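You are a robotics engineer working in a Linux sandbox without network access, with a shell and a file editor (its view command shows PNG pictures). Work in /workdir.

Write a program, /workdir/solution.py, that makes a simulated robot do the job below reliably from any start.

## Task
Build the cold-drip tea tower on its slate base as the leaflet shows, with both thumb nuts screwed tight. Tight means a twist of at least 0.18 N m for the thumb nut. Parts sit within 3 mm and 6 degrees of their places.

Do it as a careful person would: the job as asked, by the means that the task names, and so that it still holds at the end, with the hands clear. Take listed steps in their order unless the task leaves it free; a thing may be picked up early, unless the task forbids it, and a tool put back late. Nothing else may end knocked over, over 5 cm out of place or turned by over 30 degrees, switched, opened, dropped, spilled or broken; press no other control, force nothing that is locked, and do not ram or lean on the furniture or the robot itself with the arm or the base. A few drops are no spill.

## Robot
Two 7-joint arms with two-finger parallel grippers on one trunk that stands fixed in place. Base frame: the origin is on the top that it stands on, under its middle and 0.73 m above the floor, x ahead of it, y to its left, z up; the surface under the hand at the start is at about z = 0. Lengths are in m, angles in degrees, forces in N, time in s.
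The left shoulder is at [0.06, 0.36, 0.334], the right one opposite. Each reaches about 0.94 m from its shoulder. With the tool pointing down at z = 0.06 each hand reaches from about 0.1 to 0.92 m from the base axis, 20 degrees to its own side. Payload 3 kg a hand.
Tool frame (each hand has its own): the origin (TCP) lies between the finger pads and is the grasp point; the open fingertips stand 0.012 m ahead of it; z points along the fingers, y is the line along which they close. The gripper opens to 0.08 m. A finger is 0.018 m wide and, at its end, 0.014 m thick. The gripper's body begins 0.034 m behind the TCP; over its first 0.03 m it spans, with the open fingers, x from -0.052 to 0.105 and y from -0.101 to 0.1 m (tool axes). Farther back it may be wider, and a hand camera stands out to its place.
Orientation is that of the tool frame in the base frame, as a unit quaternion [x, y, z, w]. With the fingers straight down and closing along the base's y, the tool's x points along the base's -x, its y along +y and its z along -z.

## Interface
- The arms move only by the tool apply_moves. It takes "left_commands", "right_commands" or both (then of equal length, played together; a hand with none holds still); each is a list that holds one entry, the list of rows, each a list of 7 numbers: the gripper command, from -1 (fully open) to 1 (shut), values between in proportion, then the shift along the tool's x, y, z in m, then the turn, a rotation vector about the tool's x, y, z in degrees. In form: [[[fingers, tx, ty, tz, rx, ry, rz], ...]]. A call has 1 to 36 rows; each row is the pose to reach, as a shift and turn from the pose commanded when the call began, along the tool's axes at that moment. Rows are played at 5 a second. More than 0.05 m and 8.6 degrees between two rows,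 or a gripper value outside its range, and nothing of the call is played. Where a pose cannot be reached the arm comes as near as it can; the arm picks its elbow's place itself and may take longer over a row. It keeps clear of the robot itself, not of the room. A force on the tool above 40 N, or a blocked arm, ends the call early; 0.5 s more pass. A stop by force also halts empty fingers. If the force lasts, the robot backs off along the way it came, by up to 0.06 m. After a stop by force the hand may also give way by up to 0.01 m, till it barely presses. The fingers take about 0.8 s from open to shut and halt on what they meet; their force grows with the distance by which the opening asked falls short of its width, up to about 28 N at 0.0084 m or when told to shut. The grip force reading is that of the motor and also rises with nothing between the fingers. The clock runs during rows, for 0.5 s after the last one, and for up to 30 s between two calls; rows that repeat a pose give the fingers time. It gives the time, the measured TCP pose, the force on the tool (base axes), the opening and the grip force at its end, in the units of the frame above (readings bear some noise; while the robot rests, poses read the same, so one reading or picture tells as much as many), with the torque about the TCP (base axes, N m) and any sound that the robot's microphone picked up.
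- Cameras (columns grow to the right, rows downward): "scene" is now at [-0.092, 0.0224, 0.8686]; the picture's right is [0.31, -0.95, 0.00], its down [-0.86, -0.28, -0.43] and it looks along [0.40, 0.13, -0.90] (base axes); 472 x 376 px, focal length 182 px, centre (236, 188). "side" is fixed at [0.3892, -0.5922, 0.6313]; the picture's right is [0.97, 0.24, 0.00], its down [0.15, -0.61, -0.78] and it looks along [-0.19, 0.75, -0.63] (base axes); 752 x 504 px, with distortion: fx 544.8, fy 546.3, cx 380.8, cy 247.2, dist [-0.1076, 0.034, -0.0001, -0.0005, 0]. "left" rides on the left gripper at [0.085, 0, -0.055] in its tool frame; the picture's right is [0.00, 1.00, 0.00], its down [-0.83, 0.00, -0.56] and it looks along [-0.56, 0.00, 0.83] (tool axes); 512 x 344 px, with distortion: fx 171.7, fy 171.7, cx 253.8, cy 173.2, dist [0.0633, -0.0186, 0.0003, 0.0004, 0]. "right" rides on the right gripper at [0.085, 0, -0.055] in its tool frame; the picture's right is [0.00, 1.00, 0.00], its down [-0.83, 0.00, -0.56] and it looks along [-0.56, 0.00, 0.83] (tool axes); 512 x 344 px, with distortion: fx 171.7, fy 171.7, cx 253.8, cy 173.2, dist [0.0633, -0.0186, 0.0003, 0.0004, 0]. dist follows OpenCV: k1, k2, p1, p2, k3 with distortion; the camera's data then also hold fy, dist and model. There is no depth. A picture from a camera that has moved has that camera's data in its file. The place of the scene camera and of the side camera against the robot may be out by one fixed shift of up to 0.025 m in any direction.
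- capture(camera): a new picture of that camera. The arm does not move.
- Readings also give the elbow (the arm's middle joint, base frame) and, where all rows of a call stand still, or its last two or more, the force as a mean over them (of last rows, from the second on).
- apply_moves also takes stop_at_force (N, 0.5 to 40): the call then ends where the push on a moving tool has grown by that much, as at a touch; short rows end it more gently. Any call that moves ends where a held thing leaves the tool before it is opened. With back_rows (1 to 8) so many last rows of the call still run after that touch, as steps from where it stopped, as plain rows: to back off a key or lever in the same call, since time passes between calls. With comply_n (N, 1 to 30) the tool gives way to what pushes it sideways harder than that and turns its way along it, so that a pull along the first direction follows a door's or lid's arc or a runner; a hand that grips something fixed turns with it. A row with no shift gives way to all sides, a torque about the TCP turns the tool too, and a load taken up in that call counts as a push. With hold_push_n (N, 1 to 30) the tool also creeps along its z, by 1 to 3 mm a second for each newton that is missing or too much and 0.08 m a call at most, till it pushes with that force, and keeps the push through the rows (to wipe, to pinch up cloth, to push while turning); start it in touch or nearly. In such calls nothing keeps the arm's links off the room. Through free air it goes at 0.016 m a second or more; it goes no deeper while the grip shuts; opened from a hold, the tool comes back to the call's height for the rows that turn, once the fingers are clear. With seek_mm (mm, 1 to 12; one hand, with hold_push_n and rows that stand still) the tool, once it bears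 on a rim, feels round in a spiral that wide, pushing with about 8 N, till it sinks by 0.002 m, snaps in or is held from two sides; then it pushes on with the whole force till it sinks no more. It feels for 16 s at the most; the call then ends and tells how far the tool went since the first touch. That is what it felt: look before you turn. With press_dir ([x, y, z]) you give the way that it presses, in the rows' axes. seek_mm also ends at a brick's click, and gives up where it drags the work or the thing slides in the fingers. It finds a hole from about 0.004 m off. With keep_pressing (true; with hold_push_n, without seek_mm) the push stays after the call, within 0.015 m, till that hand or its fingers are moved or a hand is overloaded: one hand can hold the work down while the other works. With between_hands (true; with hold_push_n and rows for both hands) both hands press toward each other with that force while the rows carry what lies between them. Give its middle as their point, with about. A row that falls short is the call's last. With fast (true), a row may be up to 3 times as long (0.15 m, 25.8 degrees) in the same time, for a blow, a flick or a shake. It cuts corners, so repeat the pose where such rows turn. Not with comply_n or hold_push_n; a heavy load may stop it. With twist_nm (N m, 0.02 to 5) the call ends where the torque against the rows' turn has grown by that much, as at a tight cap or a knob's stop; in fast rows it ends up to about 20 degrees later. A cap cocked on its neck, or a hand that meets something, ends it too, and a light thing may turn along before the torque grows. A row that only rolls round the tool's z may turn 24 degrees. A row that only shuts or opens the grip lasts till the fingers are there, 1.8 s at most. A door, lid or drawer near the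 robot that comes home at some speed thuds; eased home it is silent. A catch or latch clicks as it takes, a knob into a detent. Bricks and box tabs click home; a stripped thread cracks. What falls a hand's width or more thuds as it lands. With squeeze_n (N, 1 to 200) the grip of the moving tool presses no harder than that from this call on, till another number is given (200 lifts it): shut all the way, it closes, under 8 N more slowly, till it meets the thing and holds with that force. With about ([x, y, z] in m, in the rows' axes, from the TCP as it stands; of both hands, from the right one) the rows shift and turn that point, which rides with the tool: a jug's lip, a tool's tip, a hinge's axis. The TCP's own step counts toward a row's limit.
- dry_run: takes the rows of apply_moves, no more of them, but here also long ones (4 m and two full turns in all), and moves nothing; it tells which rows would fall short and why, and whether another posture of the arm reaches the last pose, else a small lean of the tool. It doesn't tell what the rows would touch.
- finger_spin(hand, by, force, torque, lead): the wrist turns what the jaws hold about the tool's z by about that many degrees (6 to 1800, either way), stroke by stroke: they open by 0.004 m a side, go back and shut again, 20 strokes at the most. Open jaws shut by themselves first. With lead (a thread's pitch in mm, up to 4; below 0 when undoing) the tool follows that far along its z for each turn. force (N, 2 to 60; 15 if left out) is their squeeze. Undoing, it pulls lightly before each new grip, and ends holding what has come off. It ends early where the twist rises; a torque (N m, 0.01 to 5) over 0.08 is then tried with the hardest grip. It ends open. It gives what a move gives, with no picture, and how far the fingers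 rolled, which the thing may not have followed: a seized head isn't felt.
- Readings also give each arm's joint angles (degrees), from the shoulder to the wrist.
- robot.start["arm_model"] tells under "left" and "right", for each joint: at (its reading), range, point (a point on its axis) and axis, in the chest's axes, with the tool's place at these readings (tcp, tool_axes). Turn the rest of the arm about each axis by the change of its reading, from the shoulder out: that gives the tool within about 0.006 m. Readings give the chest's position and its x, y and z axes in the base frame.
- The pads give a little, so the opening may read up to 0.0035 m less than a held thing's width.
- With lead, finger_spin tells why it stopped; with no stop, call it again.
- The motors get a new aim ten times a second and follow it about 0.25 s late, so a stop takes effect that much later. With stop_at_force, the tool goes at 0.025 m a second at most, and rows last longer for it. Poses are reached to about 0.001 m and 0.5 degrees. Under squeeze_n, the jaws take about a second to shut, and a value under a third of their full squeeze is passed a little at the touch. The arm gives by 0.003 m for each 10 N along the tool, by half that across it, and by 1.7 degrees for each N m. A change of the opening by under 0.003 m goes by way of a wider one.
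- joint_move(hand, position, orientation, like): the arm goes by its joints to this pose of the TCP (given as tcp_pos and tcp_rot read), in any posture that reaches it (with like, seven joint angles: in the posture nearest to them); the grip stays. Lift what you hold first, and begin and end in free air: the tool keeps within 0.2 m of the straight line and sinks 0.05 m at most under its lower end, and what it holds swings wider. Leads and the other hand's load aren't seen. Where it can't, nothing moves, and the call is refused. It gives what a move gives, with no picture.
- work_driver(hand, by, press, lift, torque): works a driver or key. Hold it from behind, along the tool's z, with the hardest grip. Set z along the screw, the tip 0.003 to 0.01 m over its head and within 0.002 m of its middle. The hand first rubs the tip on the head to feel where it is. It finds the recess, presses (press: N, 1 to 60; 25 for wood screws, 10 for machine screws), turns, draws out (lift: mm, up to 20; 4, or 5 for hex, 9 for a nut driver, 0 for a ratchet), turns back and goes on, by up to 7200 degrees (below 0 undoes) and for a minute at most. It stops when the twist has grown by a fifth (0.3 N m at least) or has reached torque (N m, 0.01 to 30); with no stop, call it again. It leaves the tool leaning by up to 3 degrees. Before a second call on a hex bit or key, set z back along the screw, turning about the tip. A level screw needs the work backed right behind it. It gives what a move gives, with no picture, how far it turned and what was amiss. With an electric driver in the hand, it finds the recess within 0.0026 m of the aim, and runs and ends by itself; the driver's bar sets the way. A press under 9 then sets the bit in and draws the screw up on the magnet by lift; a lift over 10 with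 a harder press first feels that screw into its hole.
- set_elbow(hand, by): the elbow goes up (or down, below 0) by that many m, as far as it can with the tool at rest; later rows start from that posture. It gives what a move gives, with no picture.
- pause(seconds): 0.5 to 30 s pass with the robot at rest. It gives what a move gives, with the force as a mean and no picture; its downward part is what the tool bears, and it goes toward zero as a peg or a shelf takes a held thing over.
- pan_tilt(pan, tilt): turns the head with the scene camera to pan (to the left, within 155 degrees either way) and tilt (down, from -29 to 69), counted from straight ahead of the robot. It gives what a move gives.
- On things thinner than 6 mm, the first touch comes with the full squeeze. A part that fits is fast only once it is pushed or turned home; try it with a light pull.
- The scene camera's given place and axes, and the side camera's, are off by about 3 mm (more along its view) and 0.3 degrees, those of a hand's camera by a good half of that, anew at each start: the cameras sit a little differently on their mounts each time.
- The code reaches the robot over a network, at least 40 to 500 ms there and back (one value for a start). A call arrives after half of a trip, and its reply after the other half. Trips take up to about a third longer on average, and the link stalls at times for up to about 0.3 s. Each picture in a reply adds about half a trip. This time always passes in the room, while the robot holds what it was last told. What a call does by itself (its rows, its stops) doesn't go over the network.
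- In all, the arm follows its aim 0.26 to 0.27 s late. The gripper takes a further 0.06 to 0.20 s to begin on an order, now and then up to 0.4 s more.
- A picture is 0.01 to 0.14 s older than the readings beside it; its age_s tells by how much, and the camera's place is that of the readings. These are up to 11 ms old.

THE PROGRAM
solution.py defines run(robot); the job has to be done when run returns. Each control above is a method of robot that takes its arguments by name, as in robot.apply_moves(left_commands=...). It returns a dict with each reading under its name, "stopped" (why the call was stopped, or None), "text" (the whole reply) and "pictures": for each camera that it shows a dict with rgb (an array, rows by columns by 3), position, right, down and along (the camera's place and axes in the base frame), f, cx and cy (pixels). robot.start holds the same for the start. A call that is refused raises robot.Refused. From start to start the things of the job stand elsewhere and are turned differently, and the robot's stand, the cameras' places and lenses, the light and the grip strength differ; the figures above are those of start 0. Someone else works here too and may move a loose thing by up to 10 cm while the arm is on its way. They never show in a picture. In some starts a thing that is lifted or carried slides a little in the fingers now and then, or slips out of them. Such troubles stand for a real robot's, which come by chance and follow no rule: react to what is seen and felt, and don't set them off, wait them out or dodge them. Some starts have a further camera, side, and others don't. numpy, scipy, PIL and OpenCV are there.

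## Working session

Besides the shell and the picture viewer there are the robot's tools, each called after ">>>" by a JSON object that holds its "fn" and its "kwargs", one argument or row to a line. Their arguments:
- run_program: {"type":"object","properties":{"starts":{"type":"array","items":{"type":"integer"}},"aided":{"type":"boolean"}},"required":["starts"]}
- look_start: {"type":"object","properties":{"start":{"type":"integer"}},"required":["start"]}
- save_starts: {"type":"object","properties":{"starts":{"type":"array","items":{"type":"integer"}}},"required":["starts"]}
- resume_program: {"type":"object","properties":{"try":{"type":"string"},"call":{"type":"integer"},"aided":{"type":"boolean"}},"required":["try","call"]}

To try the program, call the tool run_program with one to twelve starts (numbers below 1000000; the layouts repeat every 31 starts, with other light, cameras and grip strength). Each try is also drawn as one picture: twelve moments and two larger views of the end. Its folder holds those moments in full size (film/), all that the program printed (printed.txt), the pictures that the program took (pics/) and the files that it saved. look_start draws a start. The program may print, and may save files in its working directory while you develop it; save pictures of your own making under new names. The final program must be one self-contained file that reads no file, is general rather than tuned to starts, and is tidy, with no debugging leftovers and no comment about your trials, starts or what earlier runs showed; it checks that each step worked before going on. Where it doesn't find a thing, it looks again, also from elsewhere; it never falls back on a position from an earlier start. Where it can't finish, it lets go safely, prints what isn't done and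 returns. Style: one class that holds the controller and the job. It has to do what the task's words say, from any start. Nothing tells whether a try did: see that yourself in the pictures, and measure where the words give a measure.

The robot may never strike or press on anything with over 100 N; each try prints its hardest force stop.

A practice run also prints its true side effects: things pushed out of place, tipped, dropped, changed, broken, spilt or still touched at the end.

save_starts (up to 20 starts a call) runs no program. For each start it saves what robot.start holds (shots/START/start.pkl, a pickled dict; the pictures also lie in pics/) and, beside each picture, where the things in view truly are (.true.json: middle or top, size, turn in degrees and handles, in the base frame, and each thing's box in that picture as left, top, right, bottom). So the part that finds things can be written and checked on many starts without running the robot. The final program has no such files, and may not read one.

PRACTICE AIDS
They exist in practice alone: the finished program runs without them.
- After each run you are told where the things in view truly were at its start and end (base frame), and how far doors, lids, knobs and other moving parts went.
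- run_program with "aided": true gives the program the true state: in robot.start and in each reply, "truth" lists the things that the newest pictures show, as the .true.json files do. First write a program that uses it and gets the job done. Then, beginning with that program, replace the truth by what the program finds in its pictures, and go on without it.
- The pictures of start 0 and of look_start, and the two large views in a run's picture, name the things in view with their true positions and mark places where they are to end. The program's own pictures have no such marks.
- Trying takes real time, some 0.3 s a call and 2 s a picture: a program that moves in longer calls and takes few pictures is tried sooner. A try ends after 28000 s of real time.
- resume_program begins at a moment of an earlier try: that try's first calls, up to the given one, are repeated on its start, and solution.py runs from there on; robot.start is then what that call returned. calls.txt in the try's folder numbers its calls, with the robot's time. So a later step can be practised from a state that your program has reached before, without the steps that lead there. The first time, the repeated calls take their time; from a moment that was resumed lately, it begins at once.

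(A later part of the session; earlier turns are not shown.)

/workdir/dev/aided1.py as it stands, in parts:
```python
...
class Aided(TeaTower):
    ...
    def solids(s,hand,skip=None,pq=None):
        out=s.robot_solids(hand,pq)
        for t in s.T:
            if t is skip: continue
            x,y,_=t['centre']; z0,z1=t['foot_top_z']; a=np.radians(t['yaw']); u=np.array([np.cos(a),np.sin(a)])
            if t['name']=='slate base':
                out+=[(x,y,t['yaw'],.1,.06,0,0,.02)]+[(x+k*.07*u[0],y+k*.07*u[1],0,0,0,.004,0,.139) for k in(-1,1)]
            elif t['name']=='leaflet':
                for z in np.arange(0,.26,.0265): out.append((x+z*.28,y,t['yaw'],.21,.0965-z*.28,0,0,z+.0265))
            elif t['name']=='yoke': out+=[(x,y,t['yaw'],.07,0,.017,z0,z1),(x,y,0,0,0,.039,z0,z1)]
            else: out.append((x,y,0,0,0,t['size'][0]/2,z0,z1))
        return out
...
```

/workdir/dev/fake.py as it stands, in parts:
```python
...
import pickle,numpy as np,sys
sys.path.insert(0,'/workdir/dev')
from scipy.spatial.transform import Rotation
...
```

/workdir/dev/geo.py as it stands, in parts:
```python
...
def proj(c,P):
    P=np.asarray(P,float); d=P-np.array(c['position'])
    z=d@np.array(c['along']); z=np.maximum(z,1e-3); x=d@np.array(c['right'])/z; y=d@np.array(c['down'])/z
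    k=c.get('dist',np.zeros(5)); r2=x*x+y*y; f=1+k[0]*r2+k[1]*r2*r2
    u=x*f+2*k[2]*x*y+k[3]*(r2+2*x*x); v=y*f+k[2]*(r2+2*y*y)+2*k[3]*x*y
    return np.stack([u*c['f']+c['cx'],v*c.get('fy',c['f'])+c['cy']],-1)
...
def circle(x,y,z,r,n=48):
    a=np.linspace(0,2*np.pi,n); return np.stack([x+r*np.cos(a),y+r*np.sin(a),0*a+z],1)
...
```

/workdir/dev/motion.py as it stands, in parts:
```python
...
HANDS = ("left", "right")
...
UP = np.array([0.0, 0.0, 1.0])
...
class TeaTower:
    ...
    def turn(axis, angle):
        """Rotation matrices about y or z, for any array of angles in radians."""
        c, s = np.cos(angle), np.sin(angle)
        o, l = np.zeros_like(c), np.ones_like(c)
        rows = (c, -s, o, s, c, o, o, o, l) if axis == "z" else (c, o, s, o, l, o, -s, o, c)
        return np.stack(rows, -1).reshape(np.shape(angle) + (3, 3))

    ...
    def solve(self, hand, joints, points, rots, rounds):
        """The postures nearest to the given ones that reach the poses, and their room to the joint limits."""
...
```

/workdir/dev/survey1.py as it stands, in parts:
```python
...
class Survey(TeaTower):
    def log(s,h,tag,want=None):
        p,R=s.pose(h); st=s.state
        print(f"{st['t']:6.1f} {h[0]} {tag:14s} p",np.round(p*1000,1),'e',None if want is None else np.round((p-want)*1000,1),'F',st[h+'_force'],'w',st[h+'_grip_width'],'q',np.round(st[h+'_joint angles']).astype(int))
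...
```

View /workdir/tmp/a.png

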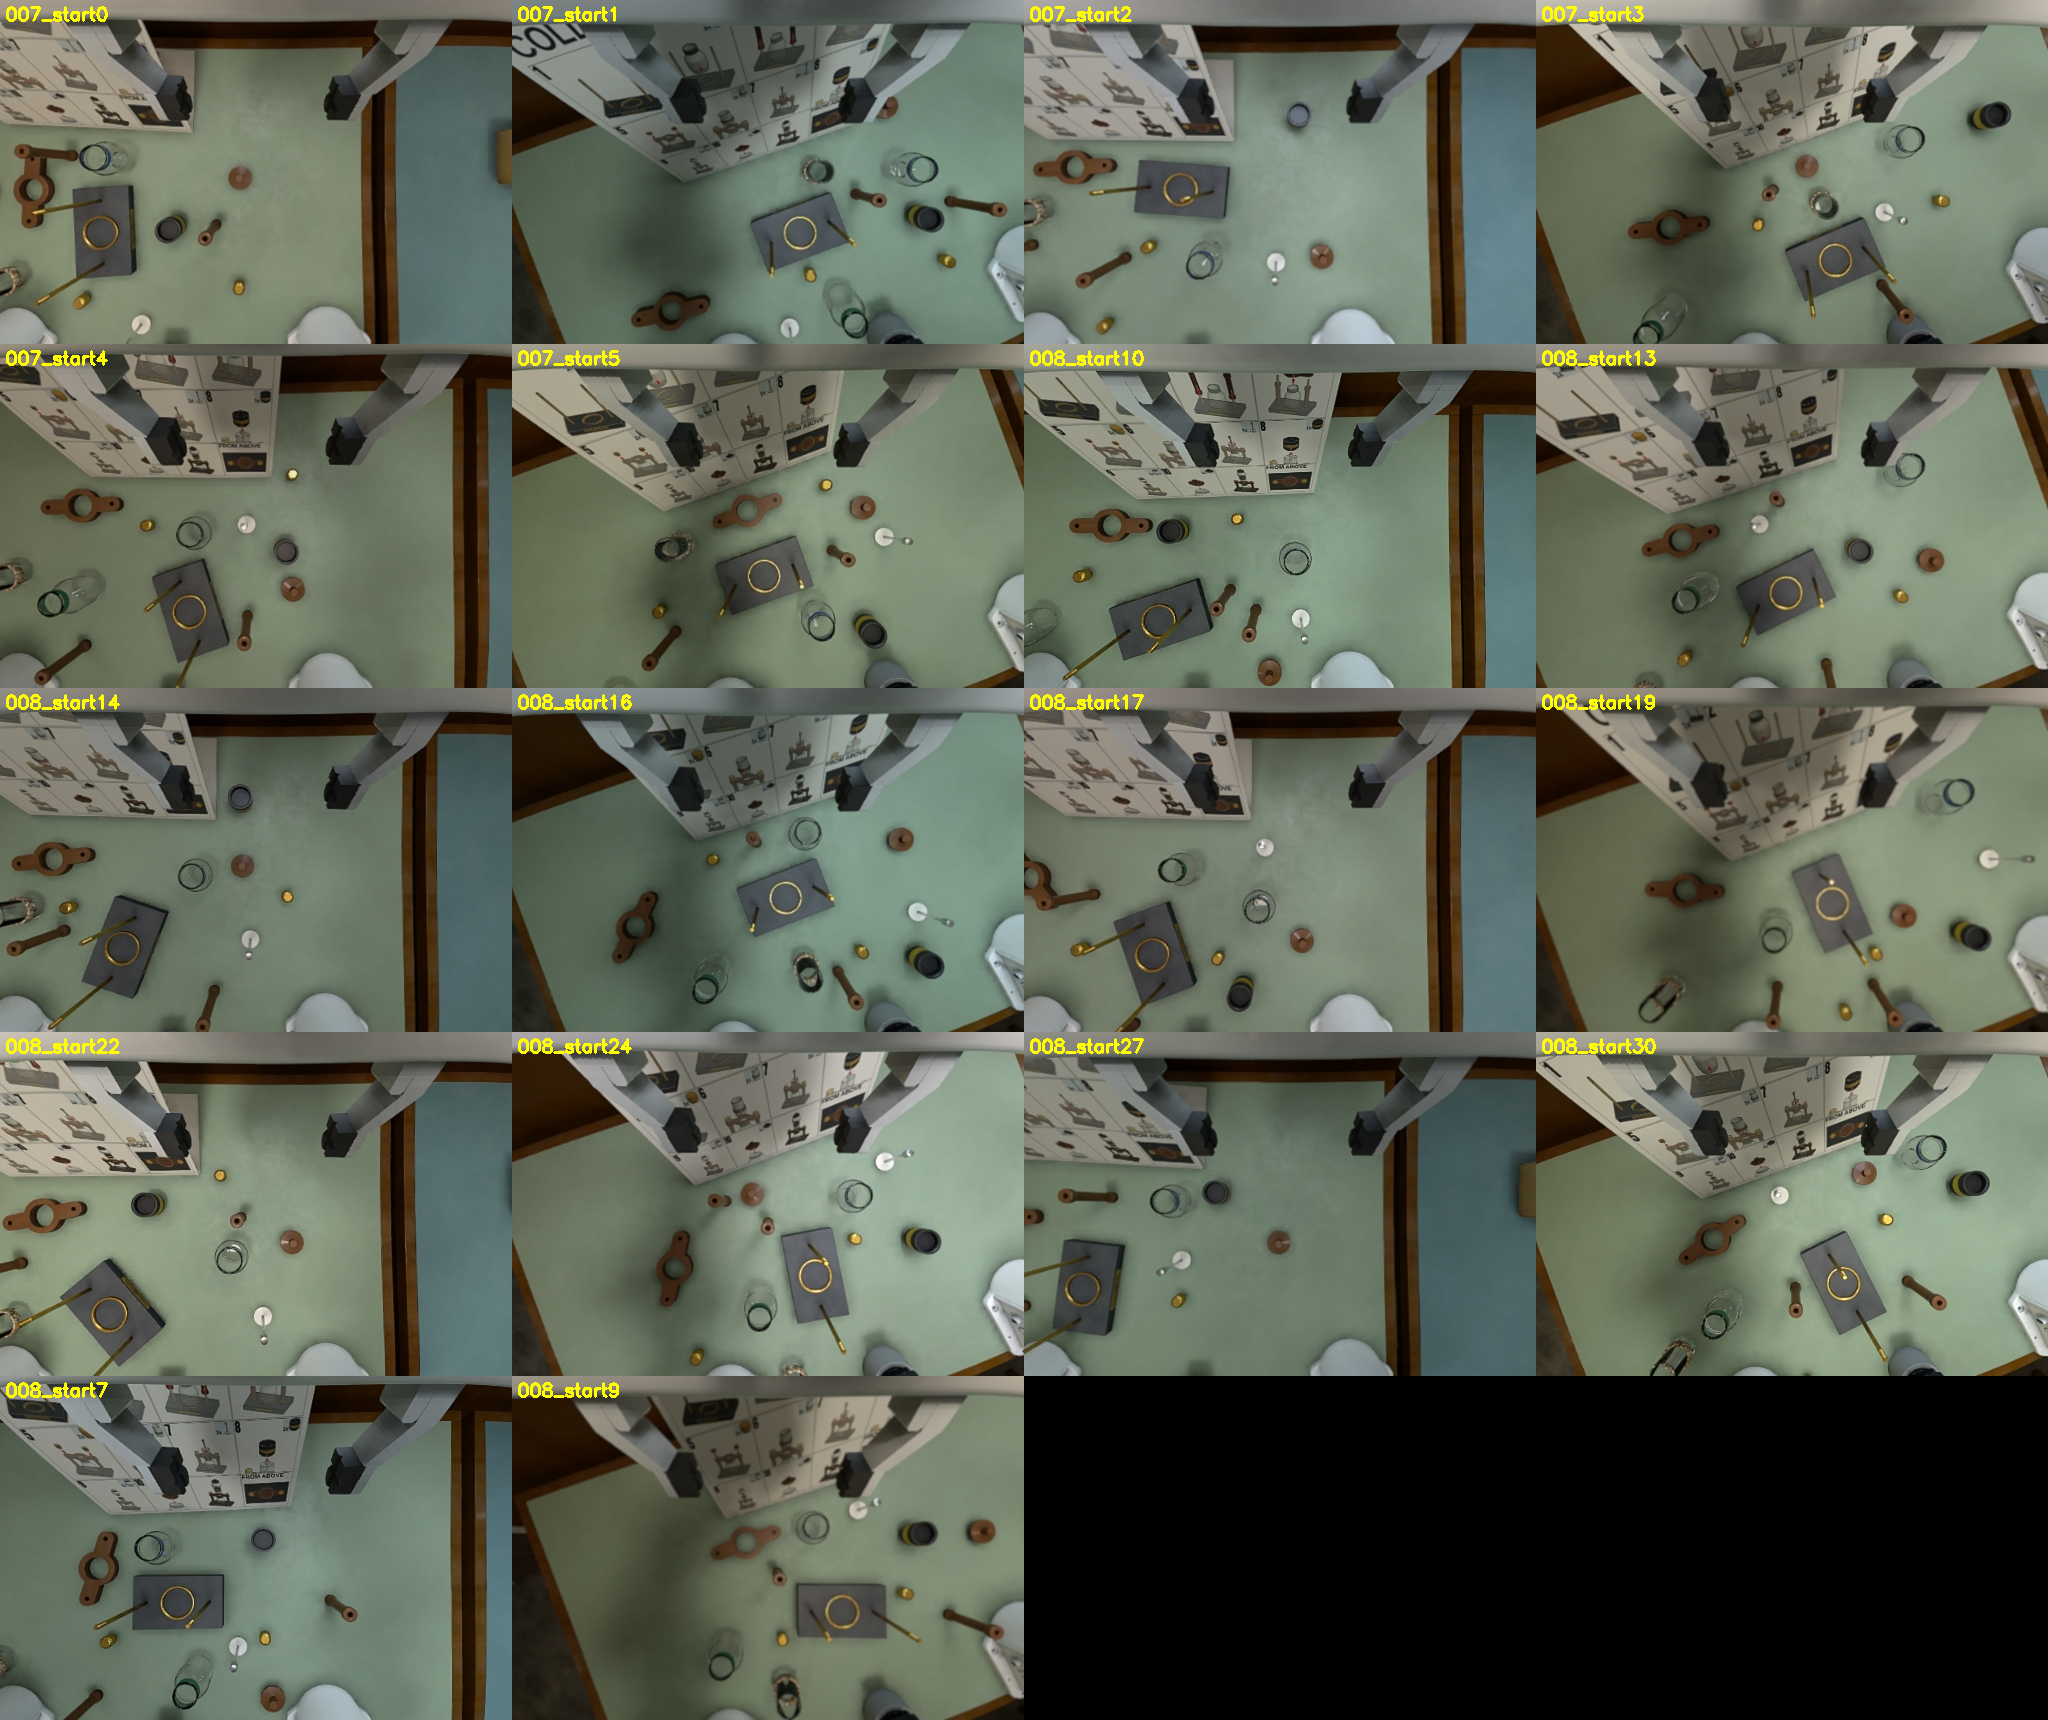

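```bash
cd /workdir; cat > dev/data.py <<'E'
import pickle,glob,numpy as np
def runs(pat): 
    for f in sorted(glob.glob(f'/workdir/runs/{pat}/shots.pkl')): yield f.split('/')[-2],pickle.load(open(f,'rb'))
def things(S):
    th={}
    for d in S:
        for t in d['truth'] or []: th[(t['name'],tuple(t['centre']))]=t
    return list(th.values())
E
cat > tmp/col.py <<'E'
import sys; sys.path.insert(0,'dev')
from data import *; from geo import *
def feats(d):
    L=np.log(d['rgb'].astype(np.float32)+6)
    a=L[...,0]-L[...,1]; b=L[...,2]-L[...,1]; l=L.mean(2)
    g=np.stack(np.meshgrid(np.arange(.1,.5,.005),np.arange(-.35,.55,.005),[0.]),-1).reshape(-1,3)
    uv=np.round(proj(d,g)).astype(int); ok=(uv[:,0]>=0)&(uv[:,0]<512)&(uv[:,1]>=0)&(uv[:,1]<220)&((g-d['position'])@d['along']>0.5*np.linalg.norm(g-d['position'],axis=1)); uv=uv[ok]
    a0=np.median(a[uv[:,1],uv[:,0]]); b0=np.median(b[uv[:,1],uv[:,0]]); a-=a0;b-=b0
    w=(np.hypot(a,b)<0.06).astype(np.float32); l0=np.median(l[uv[:,1],uv[:,0]])
    ref=(cv2.GaussianBlur(w*l,(0,0),15)+1e-3*l0)/(cv2.GaussianBlur(w,(0,0),15)+1e-3)
    return np.stack([a,b,l-ref],-1),(a0,b0,l0)
acc={}; refs=[]
for name,S in runs('00[78]*'):
    T=things(S)
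    for d in S:
        F,r=feats(d); refs.append(r)
        def add(k,P):
            uv=np.round(proj(d,P)).astype(int); ok=(uv[:,0]>=0)&(uv[:,0]<512)&(uv[:,1]>=0)&(uv[:,1]<215)&((P-d['position'])@d['along']>0.5*np.linalg.norm(P-d['position'],axis=1))
            if ok.all(): acc.setdefault(k,[]).append(np.median(F[uv[:,1],uv[:,0]],0))
        for t in T:
            x,y,_=t['centre']; u=d['position'][:2]-[x,y]; ob=np.linalg.norm(u)/d['position'][2]; an=np.arctan2(u[1],u[0])+np.linspace(-.8,.8,9)
            near=lambda r,z: np.stack([x+r*np.cos(an),y+r*np.sin(an),0*an+z],1)
            n=t['name']
            if n=='globe lid': add('lid',circle(x,y,.011,.019))
            if n=='yoke': add('yoke',circle(x,y,.014,.0325))
            if n=='pillar':
                add('pillar top',circle(x,y,.09,.009))
                if ob>.4: add('pillar side',near(.0095,.04))
            if n=='thumb nut': add('nut',circle(x,y,.02,.006))
            if n=='filter': add('filter',circle(x,y,.005,.013))
            if n=='slate base': add('slate',circle(x,y,.02,.048)); add('ring',circle(x,y,.024,.032))
            if n=='drip valve':
                add('valve',circle(x,y,.04,.02))
                if ob>.4: add('valve band',near(.027,.022))
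            if n=='carafe':
                add('carafe rim',circle(x,y,.079,.0225))
                if ob>.4: add('green',near(.0237,.071))
            if n=='water globe':
                add('globe rim',circle(x,y,.073,.024))
                if ob>.4: add('blue',near(.0255,.067))
            if n=='leaf chamber':
                add('chamber rim',circle(x,y,.067,.0235)); add('cork',near(.028,.028))
            if n=='leaflet': add('leaflet',np.array([[x-.0965+.03,y+k,.05] for k in np.linspace(-.1,.1,30)]))
            if n!='leaflet' and n!='slate base': add('table',circle(x,y,0,.05))
np.set_printoptions(precision=2,suppress=True,linewidth=200)
print('ref',np.percentile(refs,[0,5,50,95,100],axis=0).T)
for k,v in acc.items():
    p=np.percentile(v,[3,15,50,85,97],axis=0); print(f'{k:12s}',len(v),'a',p[:,0],'b',p[:,1],'l',p[:,2])
E
python3 tmp/col.py
```

```text
ref [[-0.19 -0.18 -0.11 -0.07 -0.06]
 [-0.24 -0.21 -0.16 -0.11 -0.09]
 [ 4.49  4.59  4.79  4.96  5.03]]
slate        180 a [0.06 0.07 0.08 0.09 0.1 ] b [0.15 0.16 0.17 0.19 0.2 ] l [-0.51 -0.47 -0.41 -0.34 -0.27]
ring         184 a [0.21 0.23 0.26 0.3  0.34] b [-0.73 -0.59 -0.39 -0.28 -0.22] l [-0.94 -0.74 -0.49 -0.31 -0.1 ]
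carafe rim   81 a [-0.22 -0.11 -0.02  0.01  0.02] b [-0.22 -0.16 -0.06 -0.01  0.  ] l [-1.43 -1.05 -0.68 -0.35 -0.07]
table        1014 a [-0.02 -0.01 -0.    0.01  0.03] b [-0.07 -0.03  0.    0.02  0.03] l [-0.13 -0.01  0.02  0.04  0.06]
pillar top   181 a [0.33 0.38 0.42 0.47 0.49] b [-0.35 -0.3  -0.21 -0.13 -0.05] l [-0.72 -0.58 -0.48 -0.36 -0.23]
pillar side  211 a [0.27 0.33 0.39 0.44 0.49] b [-0.47 -0.42 -0.38 -0.31 -0.24] l [-1.35 -1.26 -1.1  -0.94 -0.82]
yoke         87 a [0.34 0.38 0.48 0.51 0.55] b [-0.41 -0.39 -0.33 -0.09 -0.06] l [-0.81 -0.59 -0.52 -0.32 -0.24]
chamber rim  82 a [0.   0.01 0.02 0.04 0.07] b [-0.07 -0.06 -0.02  0.01  0.03] l [-0.87 -0.73 -0.4  -0.2  -0.05]
cork         110 a [0.14 0.17 0.21 0.23 0.24] b [-0.24 -0.16 -0.1  -0.05 -0.02] l [-0.6  -0.39 -0.15  0.05  0.24]
filter       108 a [0.1  0.11 0.11 0.12 0.13] b [0.09 0.1  0.11 0.12 0.13] l [0.34 0.39 0.42 0.45 0.47]
valve        78 a [0.03 0.05 0.08 0.12 0.13] b [0.1  0.13 0.16 0.19 0.22] l [-1.39 -1.22 -1.   -0.77 -0.58]
valve band   82 a [0.08 0.15 0.2  0.21 0.22] b [-0.99 -0.93 -0.75 -0.49 -0.28] l [-0.8  -0.63 -0.54 -0.43 -0.3 ]
globe rim    69 a [-0.1  -0.07 -0.02  0.01  0.02] b [-0.03  0.    0.03  0.14  0.19] l [-1.   -0.79 -0.58 -0.31 -0.05]
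blue         68 a [-0.5  -0.34 -0.18 -0.05  0.  ] b [0.05 0.12 0.27 0.41 0.5 ] l [-1.08 -0.93 -0.67 -0.29 -0.01]
nut          246 a [0.16 0.27 0.33 0.36 0.39] b [-0.99 -0.86 -0.68 -0.54 -0.32] l [-0.66 -0.56 -0.25  0.15  0.44]
green        79 a [-0.64 -0.6  -0.42 -0.11 -0.02] b [-0.3  -0.23 -0.17 -0.04 -0.  ] l [-1.06 -0.83 -0.64 -0.32  0.02]
lid          79 a [0.37 0.4  0.44 0.46 0.48] b [-0.34 -0.28 -0.21 -0.11 -0.05] l [-0.67 -0.62 -0.56 -0.48 -0.41]
leaflet      9 a [0.13 0.13 0.13 0.14 0.14] b [0.05 0.06 0.07 0.08 0.09] l [0.21 0.25 0.29 0.38 0.4 ]
```

```bash
cd /workdir; python3 - <<'E'
import sys; sys.path.insert(0,'dev')
from data import *; from geo import *
S=pickle.load(open('runs/006_start11/shots.pkl','rb'))
ims=[]
for i in [4,13,38,54,63,72,81,90]:
    d=S[i]; im=d['rgb'][::-1,::-1,::-1]
    im=np.clip(255*(im/255.)**0.7,0,255).astype(np.uint8)
    ims.append(cv2.resize(im[40:290,156:356],None,fx=2.5,fy=2.5,interpolation=cv2.INTER_CUBIC))
cv2.imwrite('tmp/a.png',np.vstack([np.hstack(ims[:4]),np.hstack(ims[4:])]))
E
```

```text
(no output)
```

View /workdir/tmp/a.png

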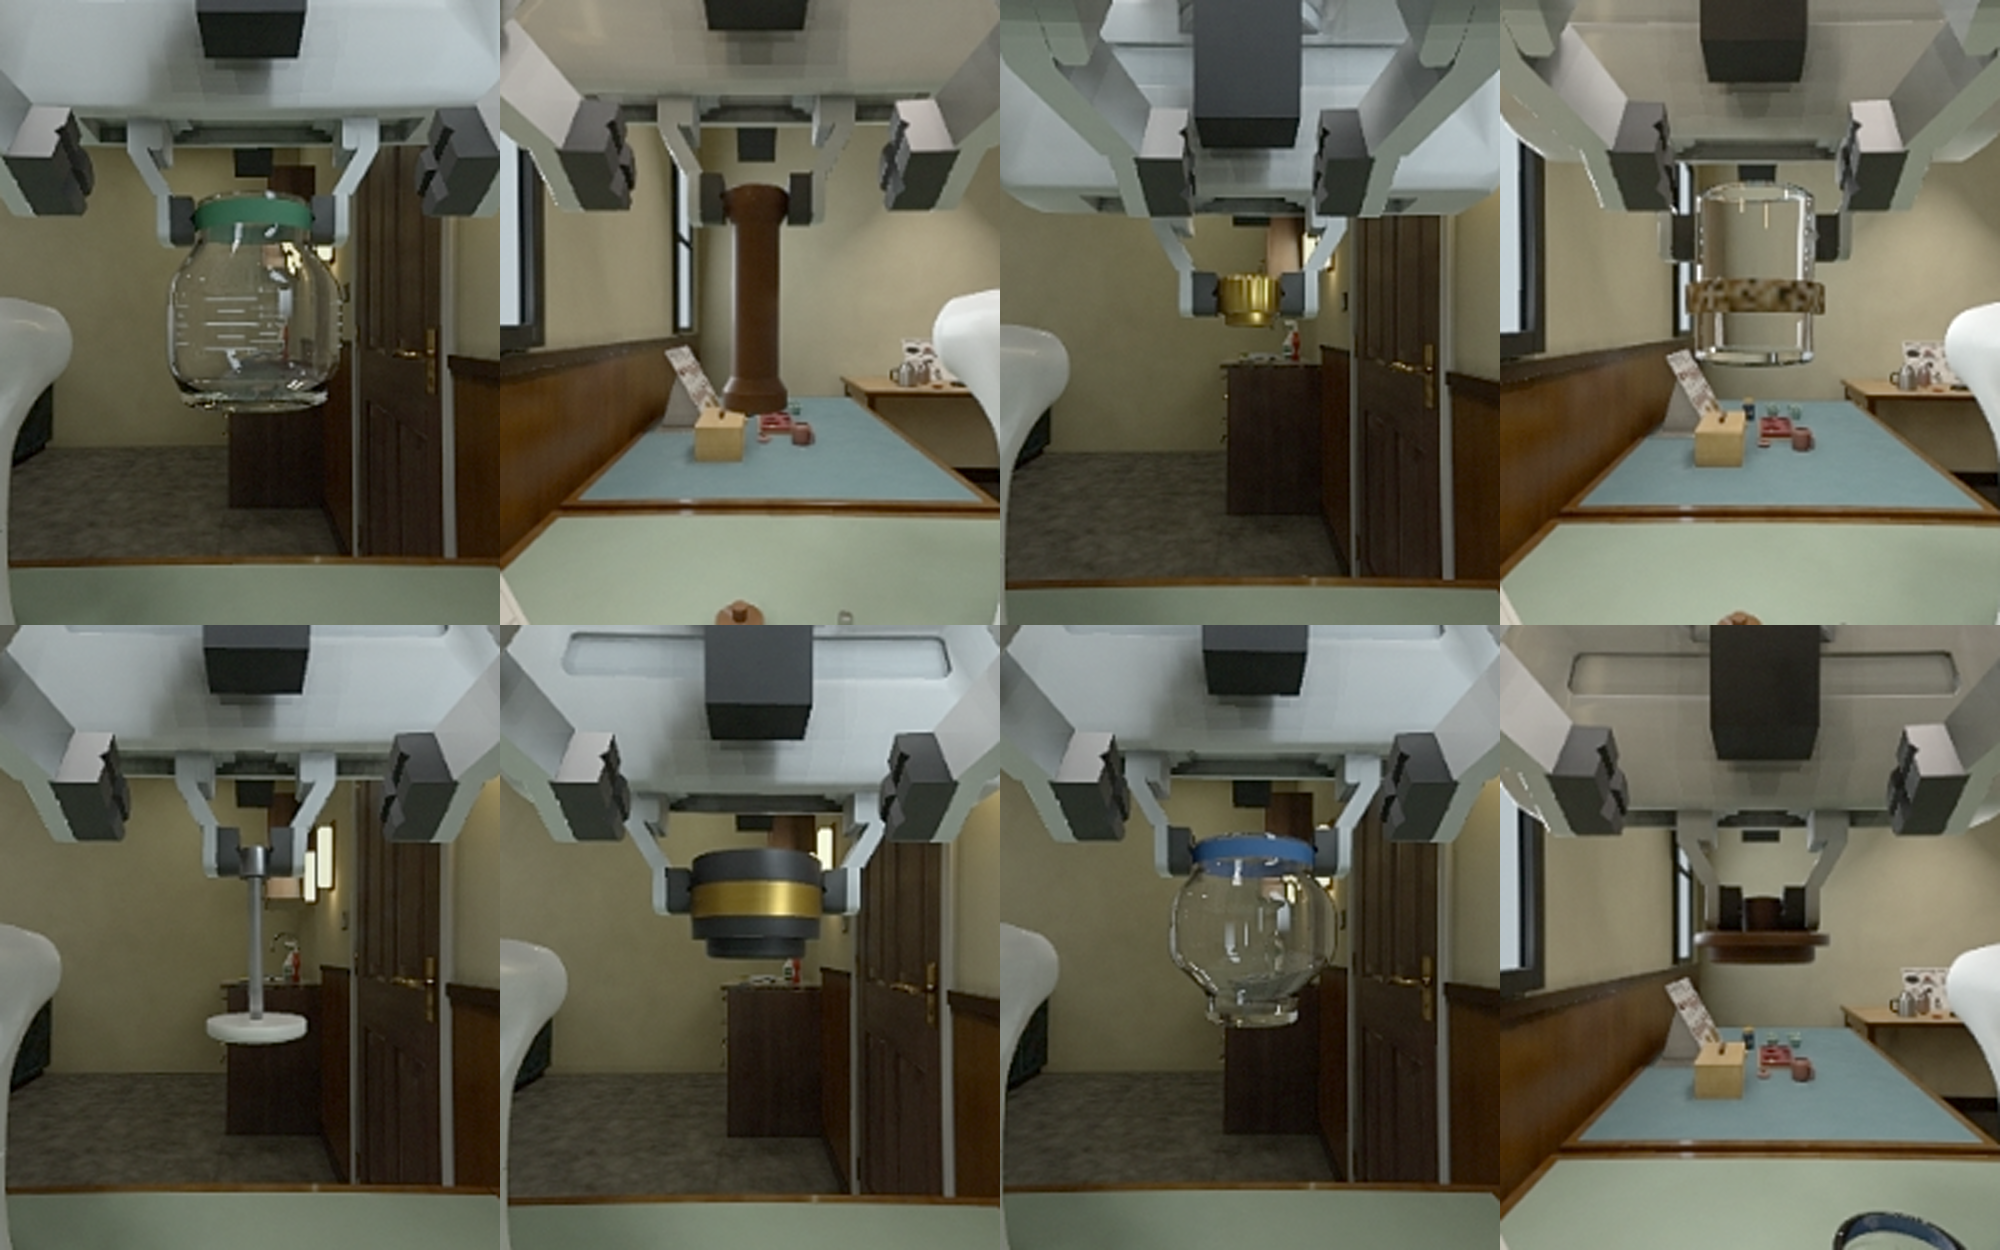

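```bash
cd /workdir; mkdir -p src; python3 - <<'E'
s=open('dev/motion.py').read()
head,rest=s.split('class TeaTower:\n')
init,motion=rest.split('    # ------------------------------------------------------------------ kinematics')
open('src/a_head.py','w').write(head.rstrip()+'\n')
open('src/d_motion.py','w').write('\n    # ------------------------------------------------------------------ kinematics'+motion)
E
cat > src/b_shapes.py <<'E'

# What the cameras see of each thing: a colour and its drums, in mm.  A drum is (x, half length, half width, radius,
# foot, top); a negative radius makes it a hole.
SHAPES = {
    "base": {"grey": [(0, 100, 60, 0, 0, 20)],
             "brass": [(0, 0, 0, 35, 21, 23), (0, 0, 0, -30.5, 21, 23), (-70, 0, 0, 4, 20, 139), (70, 0, 0, 4, 20, 139)]},
    "carafe": {"dark": [(0, 0, 0, 23.7, 66, 80), (0, 0, 0, -21, 66, 80)]},
    "pillar": {"wood": [(0, 0, 0, 13.5, 0, 9), (0, 0, 0, 9.5, 9, 81), (0, 0, 0, 13.5, 81, 90)]},
    "yoke": {"wood": [(0, 0, 0, 39, 0, 14), (0, 70, 0, 17, 0, 14), (0, 0, 0, -26, 0, 14)]},
    "thumb nut": {"brass": [(0, 0, 0, 11, 0, 5), (0, 0, 0, 13.5, 5, 19.5), (0, 0, 0, 11.5, 19.5, 21)]},
    "leaf chamber": {"dark": [(0, 0, 0, 24.5, 65, 68), (0, 0, 0, -22, 65, 68)], "cork": [(0, 0, 0, 29.5, 20, 32)]},
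    "filter": {"white": [(0, 0, 0, 21, 0, 5)]},
    "drip valve": {"solid": [(0, 0, 0, 20.5, 0, 8), (0, 0, 0, 27, 8, 40)]},
    "water globe": {"dark": [(0, 0, 0, 25.5, 64, 74), (0, 0, 0, -23, 64, 74)]},
    "lid": {"wood": [(0, 0, 0, 22, 0, 7), (0, 0, 0, 28, 7, 11), (0, 0, 0, 8.5, 11, 27)]},
}
E
cat > src/c_init.py <<'E'


class TeaTower:
    def __init__(self, robot):
        self.robot = robot
        self.state = dict(robot.start)
        self.limits = np.radians(robot.start["arm_model"]["left"]["range"])
        self.opening = {hand: 0.08 for hand in HANDS}
        self.load = {hand: None for hand in HANDS}
        self.mount = {hand: np.zeros(6) for hand in HANDS}
E
cat > src/e_vision.py <<'E'

    # ------------------------------------------------------------------ pictures

    def project(self, view, points, mount=None):
        """Pixels of points in the base frame, allowing for how the camera sits on its mount."""
        mount = self.mount[view["hand"]] if mount is None else mount
        axes = cv2.Rodrigues(mount[3:])[0] @ np.array([view["right"], view["down"], view["along"]])
        local = (points @ axes.T - (axes @ view["position"] + mount[:3])).astype(points.dtype)
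        depth = np.maximum(local[..., 2], 1e-4)
        x, y = local[..., 0] / depth, local[..., 1] / depth
        k1, k2, p1, p2, _ = map(float, view["dist"])
        square = np.minimum(x * x + y * y, 4.4)
        scale = 1 + square * (k1 + k2 * square) + 2 * np.clip(p1 * y + p2 * x, -0.01, 0.01)
        return np.stack([(x * scale + p2 * square) * view["f"] + view["cx"],
                         (y * scale + p1 * square) * view["fy"] + view["cy"]], -1)

    @staticmethod
    def sample(image, pixels):
        """The image's values at an (n, m, 2) array of pixels; zero outside it."""
        return cv2.remap(image, np.clip(pixels, -9, 9999).astype(np.float32), None, cv2.INTER_LINEAR)

    def develop(self, hand, picture, tool, opening):
        """Adds to a picture what the hand leaves free of it and how well each pixel matches each colour."""
        view = dict(picture, hand=hand, tool=tool, rgb=picture["rgb"].astype(np.float32))
        free = np.ones(view["rgb"].shape[:2], np.float32)
        for corners in HAND_HULLS:
            for side in (-1, 1):
                local = np.array([(x * half, side * (y + opening / 2), z) for half, y, z in corners for x in (-1, 1)])
                pixels = self.project(view, tool[0] + local @ tool[1].T)
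                cv2.fillConvexPoly(free, cv2.convexHull(np.round(pixels).astype(np.int32)), 0)
        free[int(self.project(view, tool[0] + tool[1] @ PALM_EDGE)[1]):] = 0
        view["free"] = cv2.erode(free, np.ones((3, 3)), borderValue=0)

        logs = np.log(cv2.GaussianBlur(view["rgb"], (0, 0), 0.6) + 6)
        red, blue, light = logs[..., 0] - logs[..., 1], logs[..., 2] - logs[..., 1], logs.mean(2)
        spots = self.project(view, np.stack(np.meshgrid(np.arange(0, .56, .005), np.arange(-.42, .62, .005), 0.0), -1)[:, :, 0])
        tints = self.sample(np.dstack([red, blue, light]), spots)[self.sample(view["free"], spots) > 0.9]
        greenish = tints[tints[:, 0] + tints[:, 1] < -0.1]
        table = np.median(greenish if len(greenish) > 50 else tints, axis=0)
        red, blue = red - table[0], blue - table[1]
        bare = (np.hypot(red, blue) < 0.06) * view["free"]
        for _ in range(2):
            level = (cv2.blur(bare * light, (41, 41)) + 1e-3 * table[2]) / (cv2.blur(bare, (41, 41)) + 1e-3)
            bare = bare * (light > level - 0.15)
        light = light - level

        def above(values, low, high):
            return np.clip((values - low) / (high - low), 0, 1)

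        neutral = above(blue + 0.5 * red, 0.07, 0.15) * above(red, -0.03, 0.03) * above(red, 0.27, 0.2)
        colours = {
            "wood": above(red, 0.15, 0.3) * above(red + 0.5 * blue, 0.04, 0.14),
            "brass": above(blue, -0.12, -0.3) * above(red, 0.06, 0.14) * above(red + 0.5 * blue, 0.22, 0.12),
            "cork": above(red, 0.07, 0.15) * above(blue, 0.06, 0) * above(blue, -0.45, -0.3) * above(red, 0.42, 0.32),
            "green": above(red, -0.06, -0.2) * above(blue, 0.04, -0.02),
            "blue": above(blue - red, 0.12, 0.3) * above(red, 0.03, -0.03),
            "grey": neutral * above(light, 0.1, -0.1),
            "white": neutral * above(light, 0, 0.2),
            "dark": above(light, -0.1, -0.6),
        }
        colours["solid"] = np.maximum(colours["grey"], np.maximum(colours["brass"], above(light, -0.7, -1.1)))
        view["colours"] = {name: (image * view["free"]).astype(np.float32) for name, image in colours.items()}
        return view

    # ------------------------------------------------------------------ outlines

    @staticmethod
    def covered(drums, eye, points):
        """Whether the rays from the eye through the points meet the drums."""
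        feet, tops = drums[:, 4], drums[:, 5]
        levels = np.concatenate([feet + 1e-6, tops - 1e-6, np.arange(feet.min() + 1e-4, tops.max(), 0.0025)])
        rays = points - eye
        spots = eye[:2] + rays[:, None, :2] * ((levels - eye[2]) / rays[:, 2:])[..., None]
        inside = np.zeros(spots.shape[:2], bool)
        for x, half_x, half_y, radius, foot, top in drums[np.argsort(drums[:, 3] < 0, kind="stable")]:
            gap = np.hypot(np.maximum(np.abs(spots[..., 0] - x) - half_x, 0), np.maximum(np.abs(spots[..., 1]) - half_y, 0))
            inside[(gap <= abs(radius)) & (levels > foot) & (levels < top)] = radius >= 0
        return inside.any(1)

    def outline(self, drums, eye):
        """Points on the outline of the drums as seen from the eye, and their outward directions."""
        points, tangents = [], []
        for x, half_x, half_y, radius, foot, top in drums:
            radius = abs(radius)
            angle = np.linspace(0.01, 6.29, int(30 + 1500 * radius) if radius else 0, endpoint=False)
            normal = np.column_stack([np.cos(angle), np.sin(angle)])
            rim = [np.column_stack([np.sign(normal) * (half_x, half_y) + radius * normal, -normal[:, 1], normal[:, 0]])]
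            for side in (-1, 1):
                rim.append([(t, side * (half_y + radius), 1, 0) for t in np.arange(0.002 - half_x, half_x, 0.004)])
                rim.append([(side * (half_x + radius), t, 0, 1) for t in np.arange(0.002 - half_y, half_y, 0.004)])
            rim = np.vstack([part for part in rim if len(part)]) + (x, 0, 0, 0)
            for z in (foot, top):
                points.append(np.column_stack([rim[:, :2], np.full(len(rim), z)]))
                tangents.append(np.column_stack([rim[:, 2:], np.zeros(len(rim))]))
            away = np.hypot(eye[0] - x, eye[1])
            if away > radius and not half_x:
                heights = np.arange(foot + 0.002, top, 0.003)
                for angle in np.arctan2(eye[1], eye[0] - x) + np.arccos(radius / away) * np.array([-1, 1]):
                    points.append(np.outer(heights, UP) + (x + radius * np.cos(angle), radius * np.sin(angle), 0))
                    tangents.append(np.tile(UP, (len(heights), 1)))
        points = np.vstack(points)
        across = np.cross(np.vstack(tangents), points - eye)
        across /= np.linalg.norm(across, axis=1, keepdims=True)
        sign = self.covered(drums, eye, points - 3e-4 * across) * 1.0 - self.covered(drums, eye, points + 3e-4 * across)
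        return points[sign != 0], (across * sign[:, None])[sign != 0]

    def edges(self, shape, place, view, reach):
        """For the outline of a shape at a place: its points, the edge pixels found near them, normals and weights."""
        steps = np.arange(-reach - 3, reach + 3.1, 0.5)
        found = []
        for colour, drums in shape.items():
            points, across = self.outline(np.array(drums) / 1000, place[1].T @ (view["position"] - place[0]))
            pixels = self.project(view, place[0] + points @ place[1].T)
            normals = self.project(view, place[0] + (points + 1e-4 * across) @ place[1].T) - pixels
            normals /= np.linalg.norm(normals, axis=1, keepdims=True) + 1e-9
            lines = pixels[:, None] + steps[:, None] * normals[:, None]
            rgb, match, free = (self.sample(image, lines) for image in (view["rgb"], view["colours"][colour], view["free"]))
            slope = np.linalg.norm(rgb[:, 4:-2] - rgb[:, 2:-4], axis=2) / (rgb.mean((1, 2))[:, None] + 30)
            gate = np.clip(match[:, :-6] - match[:, 6:], 0, 1) * (np.minimum(free[:, :-6], free[:, 6:]) > 0.9)
            offsets = steps[3:-3]
            best = np.argmax(np.minimum(slope, 0.5) * gate * np.exp(-0.5 * (offsets / reach) ** 2), axis=1)
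            offset = offsets[best]
            for _ in range(3):
                pull = slope ** 3 * np.exp(-0.5 * ((offsets - offset[:, None]) / 0.9) ** 2) + 1e-12
                offset = pull @ offsets / pull.sum(1)
            each = np.arange(len(best))
            weight = np.minimum(2 * gate[each, best], 1) * np.minimum(slope[each, best] / 0.15, 1)
            seen = free[:, len(steps) // 2] > 0.9
            found.append(np.column_stack([points, pixels + offset[:, None] * normals, normals, weight])[seen])
        return np.vstack(found)

    @staticmethod
    def shifted(place, change):
        """A place (origin, axes) after a shift and a turn in its own frame."""
        return place[0] + place[1] @ change[:3], place[1] @ cv2.Rodrigues(change[3:6])[0]

    def fit(self, shape, place, views, slack, reaches=(5, 2.5, 2), calibrate=False):
        """Moves a shape, within the slack of each of its six freedoms, till its outline lies on the pictures' edges.

        Returns the place and the share of the outline that was met.  With calibrate, the cameras' mounts move too.
        """
        spread = np.concatenate([slack, [0.5, 0.5], np.tile(MOUNT_SLACK, 2) * calibrate])
        change = np.zeros(len(spread))

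        def misses(change, edges):
            origin, axes = self.shifted(place, change)
            parts = []
            for view, edge in zip(views, edges):
                i = HANDS.index(view["hand"])
                pixels = self.project(view, origin + edge[:, :3] @ axes.T, self.mount[view["hand"]] + change[8 + 6 * i:14 + 6 * i])
                parts.append(((edge[:, 3:5] - pixels) * edge[:, 5:7]).sum(1) - change[6 + i])
            return np.concatenate(parts)

        loose = np.flatnonzero(spread)
        mounts = dict(self.mount)
        for reach in reaches:
            self.mount = {hand: mounts[hand] + change[8 + 6 * i:14 + 6 * i] for i, hand in enumerate(HANDS)}
            edges = [self.edges(shape, self.shifted(place, change), view, reach) for view in views]
            self.mount = mounts
            weights = np.concatenate([edge[:, 7] for edge in edges])
            miss = misses(change, edges)
            slopes = np.column_stack([miss - misses(change + 0.01 * spread * (np.arange(len(spread)) == i), edges)
                                      for i in loose]) * 100
            step = np.zeros(len(loose))
            for width in np.geomspace(reach, 0.35 * reach, 5):
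                trust = weights / (1 + ((miss - slopes @ step) / width) ** 2) ** 2
                step = np.linalg.solve((slopes.T * trust) @ slopes + np.eye(len(loose)),
                                       (slopes.T * trust) @ miss - change[loose] / spread[loose])
            change[loose] += step * spread[loose]
        self.mount = {hand: mounts[hand] + change[8 + 6 * i:14 + 6 * i] for i, hand in enumerate(HANDS)}
        met = weights * (np.abs(miss - slopes @ step) < 1)
        return self.shifted(place, change), met.sum() / max(len(met), 30)
E
cat >> src/a_head.py <<'E'
# Convex pieces of one finger as its camera sees them; a corner is (half width, distance from the pad, tool z).
HAND_HULLS = (((.0095, 0, .0125), (.0095, .0145, .0125), (.0095, 0, -.007), (.0095, .0145, -.007)),
              ((.0095, .008, -.005), (.0095, .0145, -.005), (.011, .016, -.028), (.011, .027, -.026)),
              ((.011, .002, -.03), (.011, .027, -.026), (.011, 0, -.038), (.011, .027, -.038)))
PALM_EDGE = np.array([0.018, 0, -0.0365])
MOUNT_SLACK = np.array([.002, .002, .002, .003, .003, .003])
E
cat > dev/build.sh <<'E'
#!/bin/bash
cd /workdir; cat src/[a-z]_*.py "$@" > solution.py
E
chmod +x dev/build.sh
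cat > dev/vis.py <<'E'
import sys,pickle,glob,types,time
sys.path[:0]=['/workdir/dev']
import numpy as np,cv2
from data import *
M=types.ModuleType('M'); exec(compile(''.join(open(f).read() for f in sorted(glob.glob('/workdir/src/[a-z]_*.py'))),'built','exec'),M.__dict__)
np.set_printoptions(precision=2,suppress=True,linewidth=200)
NAME={'slate base':'base','globe lid':'lid'}
class R: start=pickle.load(open('/workdir/shots/0/start.pkl','rb'))
def new(): return M.TeaTower(R)
def dev(T,d): return T.develop(d['cam'],d,d[d['cam']+'_pose'],d[d['cam']+'_w'])
def place(t): return np.array([*t['centre'][:2],t['foot_top_z'][0]]),M.TeaTower.turn('z',np.radians(t['yaw']))
def overlay(T,shape,pl,view,size=400,reach=2,pad=8):
    e=T.edges(shape,pl,view,reach)
    if not len(e): return np.zeros((size,size,3),np.uint8)
    px=T.project(view,pl[0]+e[:,:3]@pl[1].T); c=(px.min(0)+px.max(0))/2; sc=size/((px.max(0)-px.min(0)).max()+2*pad)
    A=np.array([[-sc,0,size/2+sc*c[0]],[0,-sc,size/2+sc*c[1]]])
    im=cv2.warpAffine((255*(view['rgb'][:,:,::-1]/255)**.7*(0.6+0.4*view['free'][...,None])).astype(np.uint8),A,(size,size),flags=cv2.INTER_CUBIC)
    f=lambda p:tuple(np.round((A[:,:2]@p+A[:,2])*16).astype(int))
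    for p,q,w in zip(px,e[:,3:5],e[:,7]):
        cv2.circle(im,f(p),20,(0,0,255),-1,cv2.LINE_AA,4)
        if w>0.3: cv2.circle(im,f(q),18,(0,255,0),-1,cv2.LINE_AA,4)
    return im
def grid(ims,cols,out='/workdir/tmp/a.png'):
    ims=list(ims)
    while len(ims)%cols: ims.append(ims[0]*0)
    cv2.imwrite(out,np.vstack([np.hstack(ims[i:i+cols]) for i in range(0,len(ims),cols)]))
E
cat > tmp/t.py <<'E'
import sys; sys.path.insert(0,'dev')
from vis import *
S=pickle.load(open('runs/008_start10/shots.pkl','rb')); T=new(); ims=[]
t=time.time(); v=dev(T,S[3]); print(time.time()-t)
for v in (v,dev(T,S[10])):
  ims.append((v['rgb'][::-1,::-1,::-1]*(0.5+0.5*v['free'][::-1,::-1,None])).astype(np.uint8))
  for k,m in v['colours'].items():
    im=cv2.cvtColor((m[::-1,::-1]*255).astype(np.uint8),8); cv2.putText(im,k,(5,20),0,.7,(0,255,255),2); ims.append(im)
grid(ims,4)
E
python3 tmp/t.py
```

```text
0.05061197280883789
```

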